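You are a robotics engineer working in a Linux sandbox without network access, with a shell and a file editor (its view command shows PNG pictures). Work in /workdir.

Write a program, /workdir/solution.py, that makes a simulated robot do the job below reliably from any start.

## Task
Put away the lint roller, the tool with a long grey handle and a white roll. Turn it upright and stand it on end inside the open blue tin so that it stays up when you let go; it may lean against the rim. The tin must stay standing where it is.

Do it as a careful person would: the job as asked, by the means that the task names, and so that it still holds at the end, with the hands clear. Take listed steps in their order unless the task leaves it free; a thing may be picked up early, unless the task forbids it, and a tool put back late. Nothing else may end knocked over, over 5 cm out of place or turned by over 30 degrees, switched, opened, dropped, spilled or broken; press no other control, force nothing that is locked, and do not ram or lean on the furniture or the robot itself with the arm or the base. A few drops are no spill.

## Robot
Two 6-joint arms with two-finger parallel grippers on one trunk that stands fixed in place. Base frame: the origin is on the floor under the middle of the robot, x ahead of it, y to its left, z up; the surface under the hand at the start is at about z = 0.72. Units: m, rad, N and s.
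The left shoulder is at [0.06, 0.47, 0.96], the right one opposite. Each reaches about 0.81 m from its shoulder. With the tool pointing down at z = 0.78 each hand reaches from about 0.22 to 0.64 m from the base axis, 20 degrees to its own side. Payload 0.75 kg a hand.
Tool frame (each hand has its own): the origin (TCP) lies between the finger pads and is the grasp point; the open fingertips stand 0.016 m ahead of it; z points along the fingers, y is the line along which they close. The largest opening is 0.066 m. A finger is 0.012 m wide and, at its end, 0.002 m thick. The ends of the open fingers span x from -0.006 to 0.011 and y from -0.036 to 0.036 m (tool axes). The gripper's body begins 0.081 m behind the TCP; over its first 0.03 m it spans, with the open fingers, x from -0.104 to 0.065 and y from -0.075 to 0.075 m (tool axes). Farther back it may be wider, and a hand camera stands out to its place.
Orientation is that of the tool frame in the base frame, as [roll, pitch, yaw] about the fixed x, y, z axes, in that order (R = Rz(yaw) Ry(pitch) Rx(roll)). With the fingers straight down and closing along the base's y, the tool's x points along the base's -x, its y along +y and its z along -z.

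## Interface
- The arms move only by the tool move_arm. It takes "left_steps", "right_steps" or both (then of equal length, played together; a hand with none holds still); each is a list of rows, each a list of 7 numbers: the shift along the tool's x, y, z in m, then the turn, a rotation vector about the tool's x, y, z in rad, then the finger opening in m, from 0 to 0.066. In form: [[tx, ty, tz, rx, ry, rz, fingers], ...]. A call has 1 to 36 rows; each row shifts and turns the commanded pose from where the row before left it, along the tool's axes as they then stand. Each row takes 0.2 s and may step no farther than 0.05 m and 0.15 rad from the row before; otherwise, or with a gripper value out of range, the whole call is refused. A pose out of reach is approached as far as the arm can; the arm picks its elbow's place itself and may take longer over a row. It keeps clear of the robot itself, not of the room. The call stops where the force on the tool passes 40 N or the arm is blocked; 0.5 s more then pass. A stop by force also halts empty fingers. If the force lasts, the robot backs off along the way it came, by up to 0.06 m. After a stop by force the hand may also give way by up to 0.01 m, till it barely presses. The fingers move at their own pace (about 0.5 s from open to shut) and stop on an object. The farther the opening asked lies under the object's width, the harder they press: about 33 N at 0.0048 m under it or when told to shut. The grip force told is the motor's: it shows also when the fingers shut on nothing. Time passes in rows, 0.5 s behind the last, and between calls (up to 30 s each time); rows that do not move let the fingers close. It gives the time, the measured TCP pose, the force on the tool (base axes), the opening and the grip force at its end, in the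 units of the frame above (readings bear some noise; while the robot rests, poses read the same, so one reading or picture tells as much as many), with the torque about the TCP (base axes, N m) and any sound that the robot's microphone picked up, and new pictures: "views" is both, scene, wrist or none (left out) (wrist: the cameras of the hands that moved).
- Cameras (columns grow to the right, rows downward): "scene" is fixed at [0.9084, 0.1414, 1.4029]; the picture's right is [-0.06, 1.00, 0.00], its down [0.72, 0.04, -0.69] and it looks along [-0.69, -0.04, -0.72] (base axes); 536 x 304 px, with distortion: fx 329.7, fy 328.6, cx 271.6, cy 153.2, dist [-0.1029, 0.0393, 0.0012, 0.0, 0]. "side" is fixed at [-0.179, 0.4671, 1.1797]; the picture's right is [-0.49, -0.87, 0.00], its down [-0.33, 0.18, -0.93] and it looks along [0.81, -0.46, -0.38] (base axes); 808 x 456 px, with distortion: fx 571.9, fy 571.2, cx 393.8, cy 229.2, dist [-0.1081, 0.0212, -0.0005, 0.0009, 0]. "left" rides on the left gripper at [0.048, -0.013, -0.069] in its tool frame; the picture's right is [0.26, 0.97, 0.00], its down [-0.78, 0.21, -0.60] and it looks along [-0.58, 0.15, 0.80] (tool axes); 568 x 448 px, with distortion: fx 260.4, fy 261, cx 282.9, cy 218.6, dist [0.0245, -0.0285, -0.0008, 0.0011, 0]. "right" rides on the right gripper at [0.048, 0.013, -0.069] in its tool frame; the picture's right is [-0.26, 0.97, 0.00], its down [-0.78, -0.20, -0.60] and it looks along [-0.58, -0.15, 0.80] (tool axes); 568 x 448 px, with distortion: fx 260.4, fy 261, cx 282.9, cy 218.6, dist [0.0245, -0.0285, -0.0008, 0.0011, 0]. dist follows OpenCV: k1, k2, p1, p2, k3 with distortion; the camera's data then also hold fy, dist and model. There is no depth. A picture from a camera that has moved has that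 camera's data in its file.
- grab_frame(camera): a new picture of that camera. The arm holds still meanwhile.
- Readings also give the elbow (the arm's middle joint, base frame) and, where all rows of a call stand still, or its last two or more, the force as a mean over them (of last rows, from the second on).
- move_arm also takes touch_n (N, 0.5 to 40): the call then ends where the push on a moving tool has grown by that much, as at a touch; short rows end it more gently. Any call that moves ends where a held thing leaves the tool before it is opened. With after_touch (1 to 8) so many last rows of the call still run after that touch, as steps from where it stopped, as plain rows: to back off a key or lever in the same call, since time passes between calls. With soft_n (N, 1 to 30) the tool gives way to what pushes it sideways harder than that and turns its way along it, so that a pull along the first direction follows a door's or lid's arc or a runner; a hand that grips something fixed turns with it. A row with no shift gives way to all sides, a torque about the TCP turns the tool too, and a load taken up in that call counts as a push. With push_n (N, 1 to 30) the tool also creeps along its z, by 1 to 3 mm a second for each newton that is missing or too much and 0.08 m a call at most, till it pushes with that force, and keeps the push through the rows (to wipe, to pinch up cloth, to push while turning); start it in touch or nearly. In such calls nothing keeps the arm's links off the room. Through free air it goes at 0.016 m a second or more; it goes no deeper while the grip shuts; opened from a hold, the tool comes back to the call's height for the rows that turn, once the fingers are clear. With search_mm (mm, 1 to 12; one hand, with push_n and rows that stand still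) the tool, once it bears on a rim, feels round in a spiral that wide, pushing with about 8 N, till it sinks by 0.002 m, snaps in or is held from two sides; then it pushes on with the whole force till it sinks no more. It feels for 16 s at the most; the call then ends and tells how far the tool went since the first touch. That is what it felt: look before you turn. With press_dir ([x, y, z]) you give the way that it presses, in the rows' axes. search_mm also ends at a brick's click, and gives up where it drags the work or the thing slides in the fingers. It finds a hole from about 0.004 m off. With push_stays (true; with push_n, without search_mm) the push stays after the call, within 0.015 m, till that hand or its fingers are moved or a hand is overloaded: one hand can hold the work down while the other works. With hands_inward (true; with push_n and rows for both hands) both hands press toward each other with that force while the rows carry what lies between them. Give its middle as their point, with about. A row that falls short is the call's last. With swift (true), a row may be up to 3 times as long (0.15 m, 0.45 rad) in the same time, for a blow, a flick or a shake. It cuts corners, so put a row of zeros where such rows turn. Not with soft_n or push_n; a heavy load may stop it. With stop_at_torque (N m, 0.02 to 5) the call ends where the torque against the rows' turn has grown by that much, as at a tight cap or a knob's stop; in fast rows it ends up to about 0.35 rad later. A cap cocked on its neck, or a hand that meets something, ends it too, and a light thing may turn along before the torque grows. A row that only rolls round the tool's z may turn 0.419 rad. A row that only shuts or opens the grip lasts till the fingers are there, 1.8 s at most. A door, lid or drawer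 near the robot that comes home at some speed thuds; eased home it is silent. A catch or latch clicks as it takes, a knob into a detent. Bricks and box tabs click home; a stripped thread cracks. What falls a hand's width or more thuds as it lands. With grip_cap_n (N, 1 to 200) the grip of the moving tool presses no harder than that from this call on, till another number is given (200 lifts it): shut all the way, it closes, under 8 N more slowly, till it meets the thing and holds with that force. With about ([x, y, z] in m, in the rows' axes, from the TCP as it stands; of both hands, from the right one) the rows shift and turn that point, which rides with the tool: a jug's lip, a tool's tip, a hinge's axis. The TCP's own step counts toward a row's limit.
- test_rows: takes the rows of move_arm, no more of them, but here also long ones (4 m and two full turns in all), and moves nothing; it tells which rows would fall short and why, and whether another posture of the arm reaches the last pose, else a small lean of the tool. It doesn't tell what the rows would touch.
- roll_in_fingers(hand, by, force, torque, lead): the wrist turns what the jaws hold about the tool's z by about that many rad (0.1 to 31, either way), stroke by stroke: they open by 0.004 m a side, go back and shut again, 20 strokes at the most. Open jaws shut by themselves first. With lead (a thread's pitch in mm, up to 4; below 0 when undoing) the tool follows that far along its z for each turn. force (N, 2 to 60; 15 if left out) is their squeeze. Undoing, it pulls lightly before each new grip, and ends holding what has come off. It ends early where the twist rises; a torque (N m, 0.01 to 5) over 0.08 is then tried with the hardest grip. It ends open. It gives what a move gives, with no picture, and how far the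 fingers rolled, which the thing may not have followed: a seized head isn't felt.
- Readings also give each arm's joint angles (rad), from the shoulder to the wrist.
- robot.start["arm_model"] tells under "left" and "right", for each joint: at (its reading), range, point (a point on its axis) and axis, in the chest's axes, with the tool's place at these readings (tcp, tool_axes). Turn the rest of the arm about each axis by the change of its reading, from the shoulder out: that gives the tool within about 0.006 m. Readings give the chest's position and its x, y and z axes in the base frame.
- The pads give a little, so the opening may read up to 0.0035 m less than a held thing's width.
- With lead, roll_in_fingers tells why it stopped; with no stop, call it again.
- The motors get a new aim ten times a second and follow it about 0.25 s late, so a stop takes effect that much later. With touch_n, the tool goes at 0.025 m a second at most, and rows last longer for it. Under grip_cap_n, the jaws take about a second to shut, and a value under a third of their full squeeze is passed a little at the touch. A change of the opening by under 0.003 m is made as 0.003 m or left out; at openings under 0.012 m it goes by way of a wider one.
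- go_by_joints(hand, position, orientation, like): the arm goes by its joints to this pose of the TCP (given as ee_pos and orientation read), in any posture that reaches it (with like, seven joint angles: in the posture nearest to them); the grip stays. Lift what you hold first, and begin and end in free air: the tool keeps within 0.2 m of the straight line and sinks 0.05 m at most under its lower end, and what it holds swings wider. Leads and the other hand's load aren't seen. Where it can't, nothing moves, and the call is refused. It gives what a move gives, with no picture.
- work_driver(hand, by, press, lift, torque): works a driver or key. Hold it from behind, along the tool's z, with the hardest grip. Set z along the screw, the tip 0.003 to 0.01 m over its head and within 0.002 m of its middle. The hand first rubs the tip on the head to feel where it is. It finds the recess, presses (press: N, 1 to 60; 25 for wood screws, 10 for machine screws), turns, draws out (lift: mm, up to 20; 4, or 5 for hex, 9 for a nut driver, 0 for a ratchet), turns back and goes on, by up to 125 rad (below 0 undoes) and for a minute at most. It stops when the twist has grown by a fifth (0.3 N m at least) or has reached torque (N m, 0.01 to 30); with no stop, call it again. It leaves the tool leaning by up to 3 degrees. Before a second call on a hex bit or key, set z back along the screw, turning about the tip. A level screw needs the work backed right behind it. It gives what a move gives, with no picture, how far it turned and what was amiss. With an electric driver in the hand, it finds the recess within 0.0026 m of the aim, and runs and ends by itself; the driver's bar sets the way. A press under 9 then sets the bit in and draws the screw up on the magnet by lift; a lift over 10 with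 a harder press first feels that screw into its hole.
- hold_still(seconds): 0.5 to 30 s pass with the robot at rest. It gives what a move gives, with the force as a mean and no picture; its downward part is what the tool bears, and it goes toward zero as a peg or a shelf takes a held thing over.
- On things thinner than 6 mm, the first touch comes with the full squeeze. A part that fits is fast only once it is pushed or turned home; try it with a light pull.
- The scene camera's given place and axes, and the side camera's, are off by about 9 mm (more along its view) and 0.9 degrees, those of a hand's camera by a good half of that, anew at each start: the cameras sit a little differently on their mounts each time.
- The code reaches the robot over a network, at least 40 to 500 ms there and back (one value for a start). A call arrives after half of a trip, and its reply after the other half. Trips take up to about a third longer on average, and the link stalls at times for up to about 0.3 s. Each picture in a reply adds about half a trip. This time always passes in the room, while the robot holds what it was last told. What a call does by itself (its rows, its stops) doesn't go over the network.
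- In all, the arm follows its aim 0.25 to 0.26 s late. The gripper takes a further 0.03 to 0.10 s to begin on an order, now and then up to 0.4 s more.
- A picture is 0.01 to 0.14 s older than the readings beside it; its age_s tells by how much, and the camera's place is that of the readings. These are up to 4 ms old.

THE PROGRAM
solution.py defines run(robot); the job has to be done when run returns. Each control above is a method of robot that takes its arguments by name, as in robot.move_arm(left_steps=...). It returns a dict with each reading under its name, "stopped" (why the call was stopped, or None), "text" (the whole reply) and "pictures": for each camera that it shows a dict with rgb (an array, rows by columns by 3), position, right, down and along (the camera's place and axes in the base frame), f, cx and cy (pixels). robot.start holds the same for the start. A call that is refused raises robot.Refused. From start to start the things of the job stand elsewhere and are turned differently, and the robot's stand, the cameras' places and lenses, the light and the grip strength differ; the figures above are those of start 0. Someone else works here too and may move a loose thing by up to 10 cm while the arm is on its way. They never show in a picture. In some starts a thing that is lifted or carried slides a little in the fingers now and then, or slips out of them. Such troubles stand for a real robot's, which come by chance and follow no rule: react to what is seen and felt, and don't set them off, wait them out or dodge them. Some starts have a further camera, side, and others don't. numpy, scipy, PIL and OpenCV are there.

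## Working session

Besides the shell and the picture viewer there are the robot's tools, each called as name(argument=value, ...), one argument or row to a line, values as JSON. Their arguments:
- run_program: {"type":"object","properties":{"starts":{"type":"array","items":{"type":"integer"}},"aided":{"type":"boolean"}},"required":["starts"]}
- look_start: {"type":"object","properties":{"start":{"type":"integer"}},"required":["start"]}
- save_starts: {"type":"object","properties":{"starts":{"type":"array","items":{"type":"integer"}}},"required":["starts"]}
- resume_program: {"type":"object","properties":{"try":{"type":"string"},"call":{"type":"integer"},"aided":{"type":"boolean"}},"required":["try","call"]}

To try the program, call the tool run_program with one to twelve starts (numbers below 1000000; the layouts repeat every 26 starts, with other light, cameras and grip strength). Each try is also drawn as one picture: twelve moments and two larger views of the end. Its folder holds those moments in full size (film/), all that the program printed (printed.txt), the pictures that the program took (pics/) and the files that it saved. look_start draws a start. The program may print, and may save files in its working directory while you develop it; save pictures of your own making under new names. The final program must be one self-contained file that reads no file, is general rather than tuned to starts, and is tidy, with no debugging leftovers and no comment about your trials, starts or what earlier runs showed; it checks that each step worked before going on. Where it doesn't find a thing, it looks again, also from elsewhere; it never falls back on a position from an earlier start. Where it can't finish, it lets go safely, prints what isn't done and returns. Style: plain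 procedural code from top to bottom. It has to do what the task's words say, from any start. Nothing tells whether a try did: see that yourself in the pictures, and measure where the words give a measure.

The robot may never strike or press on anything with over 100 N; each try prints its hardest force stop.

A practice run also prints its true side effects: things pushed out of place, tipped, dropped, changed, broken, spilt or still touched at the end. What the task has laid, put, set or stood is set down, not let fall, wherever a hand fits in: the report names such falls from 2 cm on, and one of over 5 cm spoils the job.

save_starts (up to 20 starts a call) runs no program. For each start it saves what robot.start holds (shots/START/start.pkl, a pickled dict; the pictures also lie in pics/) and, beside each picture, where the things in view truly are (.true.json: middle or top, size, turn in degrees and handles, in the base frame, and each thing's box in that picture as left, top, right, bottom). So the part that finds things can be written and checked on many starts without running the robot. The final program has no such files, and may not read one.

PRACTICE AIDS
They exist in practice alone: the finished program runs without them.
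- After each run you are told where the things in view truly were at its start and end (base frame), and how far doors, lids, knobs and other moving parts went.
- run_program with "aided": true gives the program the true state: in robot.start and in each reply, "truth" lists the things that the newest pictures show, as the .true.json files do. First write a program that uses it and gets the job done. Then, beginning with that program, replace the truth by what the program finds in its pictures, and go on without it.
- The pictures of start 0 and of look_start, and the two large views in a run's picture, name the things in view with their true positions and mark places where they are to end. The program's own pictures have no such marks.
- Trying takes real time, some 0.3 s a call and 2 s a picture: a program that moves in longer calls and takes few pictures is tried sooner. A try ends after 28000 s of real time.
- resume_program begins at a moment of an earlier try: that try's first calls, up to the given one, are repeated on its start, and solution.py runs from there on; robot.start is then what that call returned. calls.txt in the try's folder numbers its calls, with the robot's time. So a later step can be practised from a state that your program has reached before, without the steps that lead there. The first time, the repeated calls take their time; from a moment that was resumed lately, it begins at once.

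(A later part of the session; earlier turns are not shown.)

```bash
cd /workdir && cat parts/3_plan.py
```

```text
# ---------------------------------------------------------------- kinematics

def arm_pose(hand, joints):
    """The TCP, the tool's axes and the elbow at these six joint angles."""
    upper = turn([0, 0, joints[0]]) @ turn([0, joints[1], 0])
    lower = upper @ turn([0, joints[2], 0])
    axes = lower @ turn([0, 0, joints[3]]) @ turn([0, joints[4], 0]) @ turn([0, 0, joints[5]])
    elbow = SHOULDER[hand] + upper @ UPPER_ARM
    return elbow + FOREARM * lower[:, 2] + HAND_LENGTH * axes[:, 2], axes, elbow


def wrist_from_shoulder(hand, tcp, axes):
    return tcp - HAND_LENGTH * axes[:, 2] - SHOULDER[hand]


def joints_for(hand, tcp, axes, twist=0.0, stretch=LONGEST_STRETCH + 0.008):
    """Joint angles for a pose, the last one near twist. A pose beyond stretch is drawn in toward the shoulder."""
    x, y, z = wrist_from_shoulder(hand, tcp, axes)
    out = min(np.hypot(x, y), np.sqrt(max(stretch ** 2 - z * z, 0)))
    upper, crook = np.linalg.norm(UPPER_ARM), np.arctan2(UPPER_ARM[0], UPPER_ARM[2])
    bend = np.arccos(np.clip((out * out + z * z - upper ** 2 - FOREARM ** 2) / (2 * upper * FOREARM), -1, 1))
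    swing = np.arctan2(y, x)
    lift = np.arctan2(out, z) - np.arctan2(FOREARM * np.sin(bend), upper + FOREARM * np.cos(bend)) - crook
    wrist = (turn([0, 0, swing]) @ turn([0, lift + bend + crook, 0])).T @ axes
    # Rolling the forearm is of no use while the wrist is nearly straight.
    roll = np.arctan(wrist[1, 2] / (wrist[0, 2] or 1e-9)) * np.clip(np.hypot(*wrist[:2, 2]) / 0.1 - 0.5, 0, 1)
    wrist = turn([0, 0, -roll]) @ wrist
    twist += (np.arctan2(wrist[1, 0], wrist[1, 1]) - twist + np.pi) % (2 * np.pi) - np.pi
    return np.array([swing, lift, bend + crook, roll, np.arctan2(wrist[0, 2], wrist[2, 2]), twist])


def within_reach(hand, tcp, axes, twist):
    """Joint angles for the pose, with the hand tilted a little where that spares the arm's stretch."""
    wrist = wrist_from_shoulder(hand, tcp, axes)
    hinge = np.cross(axes[:, 2], unit(wrist))
    tilt = (np.linalg.norm(wrist) - LONGEST_STRETCH) / (HAND_LENGTH * np.linalg.norm(hinge) + 1e-6)
    return joints_for(hand, tcp, turn(np.clip(tilt, 0, 0.15) * unit(hinge)) @ axes, twist)


def raised(hand, joints, height):
    """The posture with the tool so much higher, and the arm well short of full stretch."""
    tcp, axes, _ = arm_pose(hand, joints)
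    return joints_for(hand, tcp + height * UP, axes, joints[5], EASY_STRETCH)


def turned_early(hand, joints, far):
    """The posture with the TCP in the same place, but the hand already turned as in the far one."""
    tcp, (far_tcp, far_axes, _) = arm_pose(hand, joints)[0], arm_pose(hand, far)
    swing = frame(UP, tcp - SHOULDER[hand]) @ frame(UP, far_tcp - SHOULDER[hand]).T
    return joints_for(hand, tcp, swing @ far_axes, far[5], EASY_STRETCH)


def resting_posture(hand, swing):
    """The hand drawn back and high, its camera looking down over the table."""
    outward = heading(-SIDE[hand] * swing)
    return joints_for(hand, SHOULDER[hand] + 0.22 * outward + 0.2 * UP, frame(0.53 * outward - UP, -UP))


def watching_posture(hand, foot, distance):
    """The hand so far short of the tin, its camera looking at the rim and the space above it."""
    outward = level(foot - SHOULDER[hand])
    return joints_for(hand, foot - distance * outward + 0.28 * UP, frame(outward - UP, -UP))


def held_pose(tool, grip):
    """The held roller's end and axis. A grip is that end and axis in the tool's frame."""
    return tool[0] + tool[1] @ grip[0], tool[1] @ grip[1]


def tool_for(grip, end, axis, toward):
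    """The tool's pose that puts a held roller at end and axis, with the fingers pointing toward."""
    axes = frame(axis, toward) @ frame(grip[1], UP).T
    return end - axes @ grip[0], axes


def standing_pose(hand, grip, foot, height, lean):
    """The tool's pose with the roll's end so high over the tin's foot, the handle leaning to the shoulder."""
    outward = level(foot - SHOULDER[hand])
    axis = UP * np.cos(lean) - outward * np.sin(lean)
    offset = np.tan(lean) * np.clip(TIN_HEIGHT - height, 0, 0.09) - min(0.1 * lean, 0.005)
    end = foot + height * UP + offset * outward
    for _ in range(3):
        tcp, axes = tool_for(grip, end, axis, outward)
        outward = level(tcp - SHOULDER[hand])
    return tcp, axes


def approach(hand, end, axis, sideways):
    """The way in which the hand comes to a roller on the table: from above, or level if it stands on end."""
    return turn(axis * sideways) @ (level(end - SHOULDER[hand]) if axis[2] > 0.85 else -UP)


# ---------------------------------------------------------------- obstacles

LEVELS = TABLE_Z + np.arange(0.01, 0.4, 0.01)
TALLEST_THING = 0.2


def room_map(views, roller, tin, stops):
    """Distances to whatever stands on the table: columns through which no camera sees bare wood."""
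    cells = GRID[:, :, None] + LEVELS[LEVELS < TABLE_Z + TALLEST_THING, None] * UP
    through = np.any([colour_at(view, "wood", cells) for view in views], 0)
    solid = np.zeros(GRID.shape[:2] + LEVELS.shape, bool)
    solid[..., :cells.shape[2]] = ~np.logical_or.accumulate(through, 2)
    solid[GRID[..., 0] < TABLE_NEAR_EDGE] = False
    solid = ndimage.binary_opening(solid, np.ones((2, 2, 1), bool))
    solid[~solid[..., 4]] = False
    end, axis = roller["place"], roller["axes"][:, 2]
    along = np.clip((GRID - end) @ axis, 0, ROLLER_LENGTH)
    solid[np.linalg.norm((GRID - end - along[..., None] * axis)[..., :2], axis=-1) < 0.035 + 0.03 * axis[2]] = False
    solid[np.linalg.norm((GRID - tin["place"])[..., :2], axis=-1) < 0.075] = False
    solid[0, 0, 0] = True
    return dict(distance=ndimage.distance_transform_edt(~solid) * 0.01 - 0.005, foot=tin["place"], top=TIN_HEIGHT,
                near_side=min(tin["place"][0], end[0] + 0.08 * axis[0]), stops=stops)


def clearance(room, balls):
    """The least gap between these balls and the table, the tin or anything else on the table."""
    cells = (balls[:, :3] - GRID[0, 0] - LEVELS[0] * UP) / 0.01
    x, y, z = (balls[:, :3] - room["foot"]).T
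    to_tin = np.hypot(np.maximum(np.hypot(x, y) - TIN_RADIUS, 0), np.maximum(z - room["top"], 0))
    to_others = ndimage.map_coordinates(room["distance"], cells.T, order=1, cval=1.0)
    return (np.min([z + 0.015, to_tin, to_others], 0) - balls[:, 3]).min()


def arm_balls(hand, joints):
    tcp, axes, elbow = arm_pose(hand, joints)
    forearm = np.linspace(tcp - HAND_LENGTH * axes[:, 2], elbow, 5)[1:]
    return np.vstack([np.c_[tcp + HAND_BALLS[:, :3] @ axes.T, HAND_BALLS[:, 3]], np.c_[forearm, [0.035] * 4]])


def fingertip_balls(tcp, axes, opening):
    return np.c_[tcp + np.outer([1, -1], axes[:, 1]) * (opening / 2 + 0.003) + 0.006 * axes[:, 2], [0.009] * 2]


def roller_balls(end, axis):
    stations = np.array([0.015, 0.05, 0.09, 0.14, 0.18, 0.21])
    return np.c_[end + stations[:, None] * axis, np.where(stations < ROLL_SPAN[1], ROLL_RADIUS + 0.003, 0.014)]


# ---------------------------------------------------------------- planning

# Shapes of a grasp: the station, the fingers' slant toward the roll, and on which side of the hand the roll is.
STANDING_SHAPES = list(itertools.product((WAIST, 0.141, 0.155, 0.18), np.radians([-10, 0, 8, 16, 26]), (1,)))
SHIFTING_SHAPES = list(itertools.product((WAIST, 0.16, 0.195, 0.07), np.radians([-20, 0, 20]), (1, -1)))
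# Steeper slants reach farther, but keep the hand's body clear of the roller only in these shapes.
SHIFTING_SHAPES += [(station, np.radians(slant), flip) for station, slant, flip in
                    [(WAIST, 38, 1), (0.16, 38, 1), (0.16, 38, -1), (0.195, 38, 1), (0.195, 38, -1), (0.195, 50, 1),
                     (0.07, -38, -1), (0.03, -38, -1)]]
DETOUR_COST, HOPELESS = 8, 100


def excess(value, limit, scale):
    return (max(value - limit, 0) / scale) ** 2


def crowding(gap):
    return excess(-gap, -0.035, 0.015) + excess(-gap, -0.008, 0.002)


def path_cost(room, hand, start, stop, grip):
    """How near the arm and its load come to things between two postures.

    A load is best carried low, over the table, and upright, so that its weight does not twist it in the fingers.
    """
    cost = 0
    for joints in np.linspace(start, stop, 14):
        tcp, axes, _ = arm_pose(hand, joints)
        cost += crowding(clearance(room, np.vstack([arm_balls(hand, joints), fingertip_balls(tcp, axes, OPEN)])) - 0.01)
        if grip is not None:
            balls = roller_balls(*held_pose((tcp, axes), grip))
            cost += crowding(clearance(room, balls) - 0.01)
            cost += excess(balls[:, 2].min(), TABLE_Z + 0.1, 0.25) + excess(room["near_side"], balls[2, 0], 0.08)
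            cost += 0.4 * (1 - (axes @ grip[1])[2])
    return cost


def waypoint(room, hand, low, far, grip=None):
    """A posture above the low one, or part way to the far one, that gives a clear way between the two."""
    postures = [raised(hand, low + share * (far - low), height)
                for height in np.arange(0, 0.25, 0.04) for share in (0, 0.2, 0.4)]
    if grip is not None:
        early = [turned_early(hand, joints, far) for joints in postures]
        postures += [joints for joints in early if joints[2] < FOLDED_ELBOW]
    return min(postures, key=lambda joints: path_cost(room, hand, low, joints, grip)
               + path_cost(room, hand, joints, far, grip))


def pose_cost(room, hand, pose):
    """How awkward a pose is: out of reach, close to things, or stretched, which counts more after force stops."""
    stretch = np.linalg.norm(wrist_from_shoulder(hand, *pose))
    if stretch > LONGEST_STRETCH:
        return np.inf
    joints = joints_for(hand, *pose)
    if (joints < JOINTS_LOW)[:5].any() or (joints > JOINTS_HIGH)[:5].any():
        return np.inf
    return (1 + 2 * room["stops"]) * excess(stretch, 0.52, 0.04) + crowding(clearance(room, arm_balls(hand, joints)))


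def table_pose_cost(room, hand, pose):
    """The same for a pose on the table, where the wrist has to stay bent so that it can steer."""
    cost = pose_cost(room, hand, pose)
    if cost == np.inf:
        return cost
    roll, pitch = np.abs(joints_for(hand, *pose)[3:5])
    return cost + excess(-pitch, -0.6, 0.15) if pitch > 0.3 and roll < 1.0 else np.inf


def standing_cost(room, hand, grip, present=None):
    """The cost of standing the roller in the tin with this grip, and the best lean; the present one is preferred."""
    options = [(max(pose_cost(room, hand, standing_pose(hand, grip, room["foot"], height, lean))
                    for height in (TIN_FLOOR, ENTRY_HEIGHT)) + (lean / 0.06) ** 2, lean)
               for lean in np.radians([9, 6, 3, 0])]
    return min(options, key=lambda option: option[0] - 1.5 * (option[1] == present))


def planned_grip(station, slant, flip, sideways, width):
    """The grip at a station, the fingers slanting toward the roll and as deep as the table lets them."""
    axis = np.array([-flip * np.cos(slant), 0, -np.sin(slant)])
    room_below = ROLL_RADIUS - 0.004 - 0.008 * abs(np.sin(slant)) - (width / 2 + 0.007) * abs(np.sin(sideways))
    depth = min(room_below / (np.cos(slant) * np.cos(sideways)) - 0.016, 0.004)
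    return np.array([0.003, 0, -depth]) - station * axis, axis


def standing_costs(room):
    """The cost at the tin for each hand and shape of grasp. Far up the handle, the roller sags in the fingers."""
    costs = {}
    for hand, (station, slant, flip) in itertools.product(SIDE, STANDING_SHAPES):
        grips = [planned_grip(station, slant + sag, flip, 0, 0) for sag in {0, 10 * (station - WAIST)}]
        costs[hand, (station, slant, flip)] = max(standing_cost(room, hand, grip)[0] for grip in grips)
    return costs


def grasp_options(room, hand, end, axis, shapes, failed):
    """The reachable grasps of these shapes on the roller; those like one that has failed cost more."""
    options = []
    for (station, slant, flip), sideways in itertools.product(shapes, np.radians(np.arange(-40, 41, 10))):
        on_roll = station < ROLL_SPAN[1]
        width = 2 * ROLL_RADIUS if on_roll else 0.025
        opening = min(width + 0.027, OPEN)
        grip = planned_grip(station, slant, flip, sideways, width)
        toward = approach(hand, end, axis, sideways)
        tcp, axes = tool_for(grip, end, axis, toward)
        cost = table_pose_cost(room, hand, (tcp, axes))
        if cost == np.inf or on_roll and abs(sideways) > 0.2:
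            continue
        joints = joints_for(hand, tcp - HOVER * toward, axes)
        for over in (joints, raised(hand, joints, 0.06)):
            cost += 0.5 * crowding(clearance(room, arm_balls(hand, over)))
        cost += crowding(clearance(room, fingertip_balls(tcp + 0.025 * UP, axes, opening)))
        # Tilted far sideways, the hand gets no more than its fingertips round the handle.
        cost += (sideways / 0.25) ** 2 + excess(abs(sideways), 0.36, 0.06)
        cost += excess(abs(slant), 0.3, 0.3) + (2 if on_roll else (station - WAIST) / 0.008)
        cost += sum(3 * np.exp(-np.sum((axes - earlier["axes"]) ** 2) / 0.1) for earlier in failed)
        options.append(dict(cost=cost, hand=hand, axes=axes, shape=(station, slant, flip), grip=grip, sideways=sideways,
                            toward=toward, twist=joints[5], width=width, opening=opening, direct=True))
    return options


def cheapest(options):
    return min(options, key=lambda option: option["cost"], default=dict(cost=np.inf))


def direct_plan(room, end, axis, standing, failed=()):
    """The best grasp after which the same hand can stand the roller in the tin."""
    return cheapest(dict(option, cost=option["cost"] + cost)
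                    for (hand, shape), cost in standing.items() if cost < np.inf
                    for option in grasp_options(room, hand, end, axis, [shape], failed))


def laying_places(room):
    """Free places (cost, end, axis) for the roller: cheap where it is easily taken and far from the table's edge."""
    standing = {key: cost for key, cost in standing_costs(room).items() if key[1][0] < 0.15}
    places = []
    for further, y, yaw in itertools.product((0.02, 0.06, 0.1), np.arange(-0.2, 0.31, 0.05), (130, 180, 230)):
        axis = heading(np.radians(yaw))
        end = np.array([min(room["near_side"], 0.52) + further, y, TABLE_Z + ROLL_RADIUS]) - 0.06 * axis
        if clearance(room, roller_balls(end + 0.03 * UP, axis)) > 0.035:
            overhang = excess(room["near_side"], end[0] + ROLLER_LENGTH * axis[0], 0.05)
            places.append((direct_plan(room, end, axis, standing)["cost"] + overhang, end, axis))
    return [place for place in places if place[0] < np.inf]


def best_laying(room, hand, grip, places, sag=(0, 0, 0)):
    """Where, and with which pose of the tool, the roller is best laid. Its end may have sagged from this grip."""
    options = []
    for (onward, end, axis), sideways in itertools.product(places, np.radians([0, -12, 12])):
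        tcp, axes = tool_for(grip, end, axis, approach(hand, end, axis, sideways))
        cost = max(table_pose_cost(room, hand, (tcp, axes)), pose_cost(room, hand, (tcp - axes @ sag, axes)))
        options.append(dict(cost=onward + cost + (sideways / 0.25) ** 2, end=end, pose=(tcp, axes)))
    return cheapest(options)


def make_plan(room, roller, failed):
    """A grasp for the roller: a direct one, or one for first laying it somewhere better."""
    end, axis = roller["place"], roller["axes"][:, 2]
    options = [direct_plan(room, end, axis, standing_costs(room), failed)]
    if options[0]["cost"] > DETOUR_COST + 2:
        places = laying_places(room)
        grasps = [option for hand in SIDE for option in grasp_options(room, hand, end, axis, SHIFTING_SHAPES, failed)]
        for grasp in sorted(grasps, key=lambda option: option["cost"])[:20]:
            onward = best_laying(room, grasp["hand"], grasp["grip"], places)["cost"]
            options.append(dict(grasp, cost=DETOUR_COST + 0.7 * grasp["cost"] + 0.5 * onward, direct=False))
    return dict(cheapest(options), roller=roller)
```

```bash
cd /workdir && cat parts/4_move.py parts/5_job.py
```

```text
# ---------------------------------------------------------------- moving

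def tool_read(reading, hand):
    return np.array(reading[hand + "_ee_pos"]), Rotation.from_euler("xyz", reading[hand + "_orientation"]).as_matrix()


def joints_read(reading, hand):
    side = -SIDE[hand]
    return np.delete(reading[hand + "_joint angles"], 2) * [side, 1, 1, side, 1, side]


def eased(hand, start, stop, pace):
    """Postures from start to stop, one for each row, that speed up and slow down softly."""
    poses = [arm_pose(hand, joints) for joints in np.linspace(start, stop, 9)]
    step = max(max(np.linalg.norm(b[0] - a[0]), np.linalg.norm(b[1] - a[1]) / 5.6) for a, b in zip(poses, poses[1:]))
    shares = np.linspace(0, 1, int(4 * np.pi * step / pace) + 2)[1:]
    return [start + (stop - start) * np.sin(share * np.pi / 2) ** 2 for share in shares]


def play(state, hand, postures, lead=0.0):
    """Command these postures as rows; False if the arm was stopped or fell short."""
    poses = [arm_pose(hand, joints) for joints in [state["aim"][hand], *postures]]
    opening = state["opening"][hand]
    rows = [np.r_[(b[0] - a[0]) @ a[1], Rotation.from_matrix(a[1].T @ b[1]).as_rotvec(), opening].tolist()
            for a, b in zip(poses, poses[1:])]
    for first in range(0, len(rows), 36):
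        reading = state["reading"] = state["robot"].move_arm(**{hand + "_steps": rows[first:first + 36]})
        if reading["stopped"] or "out of reach" in reading["text"]:
            state["stops"] += "force" in str(reading["stopped"])
            state["aim"][hand] = joints_read(reading, hand) + (0 if reading["stopped"] else lead)
            return False
    state["aim"][hand] = postures[-1]
    return True


def turn_joints(state, hand, target, pace):
    """Turn the joints to target, each command leading its joint by what holds it back; True on arrival."""
    for _ in range(3):
        now = joints_read(state["reading"], hand)
        lead = np.clip(state["aim"][hand] - now, LEAD_LOW, LEAD_HIGH)
        # A joint that bears no weight rests close to its command, which keeps the reckoned command from drifting.
        aim = state["aim"][hand] = np.where(BEARS_WEIGHT, state["aim"][hand], now + lead)
        lead = np.where(target > now + 0.002, np.maximum(lead, LEAD_UP), lead)
        lead = np.where(target < now - 0.002, np.minimum(lead, LEAD_DOWN), lead)
        postures = eased(hand, aim, now + lead, BRISK) + eased(hand, now + lead, target + lead, pace)
        if play(state, hand, postures, lead) or state["reading"]["stopped"]:
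            break
    miss = np.linalg.norm(tool_read(state["reading"], hand)[0] - arm_pose(hand, target)[0])
    return miss < 0.04 and not state["reading"]["stopped"]


def travel(state, hand, target, pace):
    """Go to a posture; True on arrival.

    A stretched arm is drawn in by the shoulder first and then by the elbow: pulling against each
    other, their friction would read as a force that stops the arm.
    """
    now, postures = joints_read(state["reading"], hand), [target]
    if now[2] < min(STRAIGHT_ELBOW, target[2]) and target[1] < now[1] + 0.002:
        if target[2] > SLACK_ELBOW:
            postures.insert(0, now + (target - now) * (SLACK_ELBOW - now[2]) / (target[2] - now[2]))
        bend = postures[0][2] - now[2] + 0.003
        postures.insert(0, postures[0] + [0, -0.01, -bend, 0, bend + 0.01, 0])
    return all(turn_joints(state, hand, np.clip(posture, JOINTS_LOW, JOINTS_HIGH), pace) for posture in postures)


def shift(state, hand, offset):
    """Move the tool gently by offset."""
    tcp, axes = tool_read(state["reading"], hand)
    twist = joints_read(state["reading"], hand)[5]
    return travel(state, hand, within_reach(hand, tcp + offset, axes, twist), GENTLE)


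def rest(state, hand, swing):
    """Bring the hand to its resting place; True once it is there."""
    posture = resting_posture(hand, swing)
    return (np.abs(posture - joints_read(state["reading"], hand)).max() < 0.1
            or any(travel(state, hand, posture, BRISK) for _ in range(4)))


def set_fingers(state, hand, opening):
    if opening != state["opening"][hand]:
        state["opening"][hand] = opening
        play(state, hand, [state["aim"][hand]] * 4)


def finger_gap(state, hand):
    return state["reading"][hand + "_finger_gap"]


def holding(state, hand):
    return state["opening"][hand] == 0 and finger_gap(state, hand) > 0.012


# ---------------------------------------------------------------- looking

def calibrate(state, hand, picture):
    """Find how the hand's camera sits on its mount, once a picture shows the open fingers clearly."""
    if hand not in state["mount"] and finger_gap(state, hand) > OPEN - 0.001:
        error = mount_error(picture, tool_read(state["reading"], hand))
        if error is not None:
            state["mount"][hand] = error


def take_views(state, hands):
    """New views from these hands' cameras, followed by those of the fixed cameras."""
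    state["reading"] = state["robot"].hold_still(seconds=0.5)
    views = []
    for camera in [*hands, *state["fixed"]]:
        picture = state["robot"].grab_frame(camera=camera)["pictures"][camera]
        if camera in SIDE:
            calibrate(state, camera, picture)
            mount = state["mount"].get(camera, np.zeros(6))
            views.append(hand_view(picture, tool_read(state["reading"], camera), mount))
        else:
            views.append(fixed_view(picture))
    return views


def stands_in(roller, tin):
    """Whether the roller is upright, with the top of its roll down inside the tin's mouth."""
    axis = roller["axes"][:, 2]
    x, y, z = roller["place"] + ROLL_SPAN[1] * axis - tin["place"]
    return np.hypot(x, y) < TIN_RADIUS - 0.015 and z < ROLL_SPAN[1] + 0.02 and axis[2] > 0.85


def clear_of(roller, tin):
    """Whether the middle of the roll is outside the tin."""
    x, y, _ = roller["place"] + np.mean(ROLL_SPAN) * roller["axes"][:, 2] - tin["place"]
    return np.hypot(x, y) > TIN_RADIUS + 0.01


def survey(state):
    """The views, the tin and the roller, on the table or in the tin; looks from elsewhere for what is missing."""
    for swing in (REST_SWING, REST_SWING + 0.35, REST_SWING - 0.35, REST_SWING):
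        for hand in SIDE:
            rest(state, hand, swing)
        views = take_views(state, SIDE)
        found_tin = search_tin(views)
        fitted, tin, roller = best_roller([fit_found(views, [found_tin, found])
                                           for found in (search_lying_roller(views), search_roller_on_end(views))])
        if tin and roller and roller["seen"].sum() >= 130 and clear_of(roller, tin):
            return fitted, tin, roller
        views, tin = fit_found(views, [found_tin])
        if not tin:
            continue
        standing = [as_placed(tin, views), as_placed(search_standing_roller(views, tin), views)]
        views, tin, roller = fit_found(views, standing)
        if tin and roller and roller["seen"].max() >= 42 and stands_in(roller, tin):
            return views, tin, roller
    return views, tin, None


def see_on_table(state, hand, roller):
    """The roller before the hand, and the error of the tool's read pose; None if that camera does not show it."""
    views = take_views(state, [hand])
    tin = search_tin(views)
    views, _, roller = best_roller([fit_found(views, [tin, found])
                                    for found in (search_roller_near(views, roller), search_lying_roller(views))])
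    return (roller, views[0]["moved"]) if roller and roller["seen"][0] >= 25 else (None, None)


def see_held(state, hand, grip, enough=60):
    """The tin, and the grip on the roller as it is now, errors of the read pose included.

    Both are None unless two views show the roller, with enough points of its outline between them.
    """
    views = take_views(state, [OTHER[hand]])
    views, tin = fit_found(views, [search_tin(views)])
    if not tin:
        return None, None
    tcp, axes = tool = tool_read(state["reading"], hand)
    rollers = [roller_model(*held_pose(tool, grip), FREE_DOUBT),
               search_held_roller(views, tool, grip, swivel=1.5, drift=0.008),
               search_held_roller(views, tool, grip, swivel=0.3, drift=0.04)]
    views, tin, roller = best_roller([fit_found(views, [as_placed(tin, views), as_placed(roller, views)])
                                      for roller in rollers])
    second, best = np.sort(roller["seen"])[-2:] if tin and roller else (0, 0)
    if second < 15 or second + best < enough:
        return None, None
    return tin, ((roller["place"] - tcp) @ axes, roller["axes"][:, 2] @ axes)


def present_grip(state, hand, grip):
    """The grip as it is seen now, else as it was."""
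    return holding(state, hand) and see_held(state, hand, grip)[1] or grip


# ---------------------------------------------------------------- the job

def grasp_posture(plan, roller, error, short):
    """The posture so far short of the planned grasp, allowing for the error of the tool's read pose."""
    tcp, axes = tool_for(plan["grip"], roller["place"], roller["axes"][:, 2], plan["toward"])
    return within_reach(plan["hand"], tcp - short * plan["toward"] - error[:3], turn(-error[3:]) @ axes, plan["twist"])


def displacement(roller, earlier):
    return np.linalg.norm(roller_balls(roller["place"], roller["axes"][:, 2])
                          - roller_balls(earlier["place"], earlier["axes"][:, 2]), axis=1).max()


def take_roller(state, room, plan):
    """Close in on the roller step by step, looking each time, and shut the fingers; True if they hold it."""
    hand, roller, error, height_errors = plan["hand"], plan["roller"], np.zeros(6), []
    over = waypoint(room, hand, grasp_posture(plan, roller, error, HOVER), joints_read(state["reading"], hand))
    if not travel(state, hand, over, BRISK):
        return False
    # A tilted hand can go the last bit only once its lower finger has come in.
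    steps = [HOVER, 0.028, 0.002 + 0.01 * abs(np.tan(plan["sideways"]))]
    for _ in range(9):
        pace = STEADY if steps[0] == HOVER else GENTLE
        if not travel(state, hand, grasp_posture(plan, roller, error, steps[0]), pace):
            return False
        earlier = roller
        roller, error = see_on_table(state, hand, earlier)
        if not roller or displacement(roller, earlier) > 0.025:
            print("The roller is not where it was; looking for it again.")
            return False
        height_errors.append(error[2])
        error[2] = np.mean(height_errors)
        tcp, axes, _ = arm_pose(hand, grasp_posture(plan, roller, error, steps[0]))
        along, aside, deeper = np.abs((tcp - tool_read(state["reading"], hand)[0]) @ axes)
        if max(0.6 * along, aside, deeper) < 0.004 + 0.15 * steps[0]:
            steps.pop(0)
            set_fingers(state, hand, plan["opening"] if steps else plan["width"] + 0.008)
        if not steps:
            travel(state, hand, grasp_posture(plan, roller, error, 0), GENTLE)
            set_fingers(state, hand, 0)
            return holding(state, hand) and finger_gap(state, hand) < plan["width"] + 0.009
    return False


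def lift_roller(state, hand, grip):
    """Raise the hand till the roller is seen to hang free; gives the grip as it is then."""
    for _ in range(3):
        if not shift(state, hand, 0.06 * UP):
            break
        grip = present_grip(state, hand, grip)
        if held_pose(tool_read(state["reading"], hand), grip)[0][2] > TABLE_Z + ROLL_RADIUS + 0.015:
            break
    return grip


def carry(state, room, hand, grip, posture):
    """Bring the held roller to a posture by a clear way; True on arrival. Stops if the fingers feel it move."""
    gap = finger_gap(state, hand)
    over = waypoint(room, hand, joints_read(state["reading"], hand), posture, grip)
    return all(travel(state, hand, target, STEADY) and abs(finger_gap(state, hand) - gap) < 0.001
               for target in (over, posture))


def lay_down(state, room, plan, grip):
    """Lay the held roller where it can be taken well, else where it lay: the roll first, then the handle."""
    hand, end, axis = plan["hand"], plan["roller"]["place"], plan["roller"]["axes"][:, 2]
    back = dict(cost=1000, end=end, pose=tool_for(plan["grip"], end, axis, plan["toward"]))
    laying = cheapest([best_laying(room, hand, plan["grip"], laying_places(room), grip[0] - plan["grip"][0]), back])
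    end, (lowest, axes) = laying["end"], laying["pose"]
    along, twist = axes @ plan["grip"][1], joints_for(hand, lowest, axes)[5]
    if not carry(state, room, hand, grip, within_reach(hand, end + HOVER * UP - axes @ grip[0], axes, twist)):
        return
    for above, share in ((0.025, 1), (0, 0.95), (0, 0.65), (0, 0.35), (-0.002, 0)):
        if share > 0.9:
            grip = present_grip(state, hand, grip)
        axis, hinge = axes @ grip[1], np.cross(along, UP)
        pitch = np.arctan2(axis[2], axis @ along)
        lever = ROLL_RADIUS * UP - turn(-pitch * hinge) @ axes @ grip[0]
        tcp = end + (above - ROLL_RADIUS) * UP + turn(share * max(pitch, 0) * hinge) @ lever
        tcp[2] = max(tcp[2], lowest[2])
        if not holding(state, hand) or not travel(state, hand, within_reach(hand, tcp, axes, twist), GENTLE):
            break
    if above <= 0:
        set_fingers(state, hand, plan["opening"])


def let_go_safely(state, room, plan, grip):
    """Lay the roller down if it is still held; failing that, lower it on to the table where it is."""
    hand = plan["hand"]
    for _ in range(4):
        if holding(state, hand):
            rest(state, OTHER[hand], REST_SWING)
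            lay_down(state, room, plan, grip)
            grip = present_grip(state, hand, grip)
    if holding(state, hand):
        balls = roller_balls(*held_pose(tool_read(state["reading"], hand), grip))
        shift(state, hand, (TABLE_Z - (balls[:, 2] - balls[:, 3]).min()) * UP)


def standing_posture(room, hand, grip, height, lean):
    return joints_for(hand, *standing_pose(hand, grip, room["foot"], height, lean))


def stand_in_tin(state, room, hand, grip):
    """Turn the held roller upright, carry it over the tin and lower it; gives the grip as last seen."""
    for _ in range(3):
        cost, lean = standing_cost(room, hand, grip)
        if cost > HOPELESS or not holding(state, hand):
            break
        if carry(state, room, hand, grip, raised(hand, standing_posture(room, hand, grip, CARRY_HEIGHT, lean), 0)):
            return lower_into_tin(state, room, hand, grip, lean)
        grip = present_grip(state, hand, grip)
    return grip


def lower_into_tin(state, room, hand, grip, lean):
    """Line the roll up with the tin, lower it by what the cameras show, and let it go on the tin's floor."""
    distances, height, landings = itertools.cycle((0.25, 0.2, 0.3)), CARRY_HEIGHT, 0
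    travel(state, OTHER[hand], watching_posture(OTHER[hand], room["foot"], next(distances)), BRISK)
    for _ in range(16):
        tin, seen = see_held(state, hand, grip, 90 if height > TIN_HEIGHT else 60)
        if not holding(state, hand):
            return grip
        if tin:
            room["foot"], grip = tin["place"], seen
        elif height > TIN_HEIGHT:
            travel(state, OTHER[hand], watching_posture(OTHER[hand], room["foot"], next(distances)), BRISK)
            continue
        end, axis = held_pose(tool_read(state["reading"], hand), grip)
        height = end[2] - room["foot"][2]
        if height > TIN_HEIGHT:
            cost, lean = standing_cost(room, hand, grip, lean)
            if cost > HOPELESS:
                return grip
        wanted = held_pose(standing_pose(hand, grip, room["foot"], height, lean), grip)
        miss = np.abs(roller_balls(end, axis) - roller_balls(*wanted))[:3, :2].max()
        if miss < 0.025 and height < TIN_FLOOR + 0.007 * (1 + min(landings, 2)) and landings:
            set_fingers(state, hand, OPEN)
            room["top"] = ROLLER_LENGTH
            return grip
        if height > TIN_HEIGHT + 0.01:
            height = ENTRY_HEIGHT if miss > 0.006 or height > ENTRY_HEIGHT + 0.015 else height - 0.05
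        elif miss < 0.025 and landings < 4:
            height = max(height - 0.05 * (miss < 0.01), TIN_FLOOR - 0.001)
            landings += height < TIN_FLOOR
        else:
            shift(state, hand, (CARRY_HEIGHT - height) * UP)
            height, landings = CARRY_HEIGHT, 0
            continue
        travel(state, hand, standing_posture(room, hand, grip, height, lean), GENTLE)
    shift(state, hand, (CARRY_HEIGHT - height) * UP)
    return grip


def withdraw(state, room, hand):
    """Draw the open hand back along its fingers, then up and away to its resting place."""
    for _ in range(2):
        if shift(state, hand, -0.09 * tool_read(state["reading"], hand)[1][:, 2]):
            break
    state["opening"][hand] = OPEN
    over = waypoint(room, hand, joints_read(state["reading"], hand), resting_posture(hand, REST_SWING))
    travel(state, hand, over, STEADY)
    rest(state, hand, REST_SWING)


def run(robot):
    start = robot.start
    state = dict(robot=robot, reading=start, mount={}, stops=0, opening={hand: OPEN for hand in SIDE},
                 aim={hand: joints_read(start, hand) for hand in SIDE},
                 fixed=[camera for camera in start["pictures"] if camera not in SIDE])
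    for hand in SIDE:
        calibrate(state, hand, start["pictures"][hand])
    plans = []
    while True:
        if not all([rest(state, hand, REST_SWING) for hand in SIDE]):
            print("Not done: an arm cannot be drawn back.")
            return
        views, tin, roller = survey(state)
        if not tin or not roller:
            print("Not done: I cannot find the", "lint roller." if tin else "blue tin.")
            return
        if stands_in(roller, tin):
            print("The lint roller stands in the tin.")
            return
        if len(plans) == MOST_ATTEMPTS:
            print("Not done: the lint roller is still not in the tin.")
            return
        room = room_map(views, roller, tin, min(state["stops"], 3))
        plan = make_plan(room, roller, [plan for plan in plans if displacement(roller, plan["roller"]) < 0.025])
        if plan["cost"] == np.inf:
            print("Not done: the lint roller or the tin is out of reach.")
            return
        plans.append(plan)
        hand, grip = plan["hand"], plan["grip"]
        if take_roller(state, room, plan):
            grip = lift_roller(state, hand, grip)
            if plan["direct"]:
                grip = stand_in_tin(state, room, hand, grip)
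            let_go_safely(state, room, plan, grip)
        set_fingers(state, hand, state["opening"][hand] or plan["opening"])
        withdraw(state, room, hand)
```

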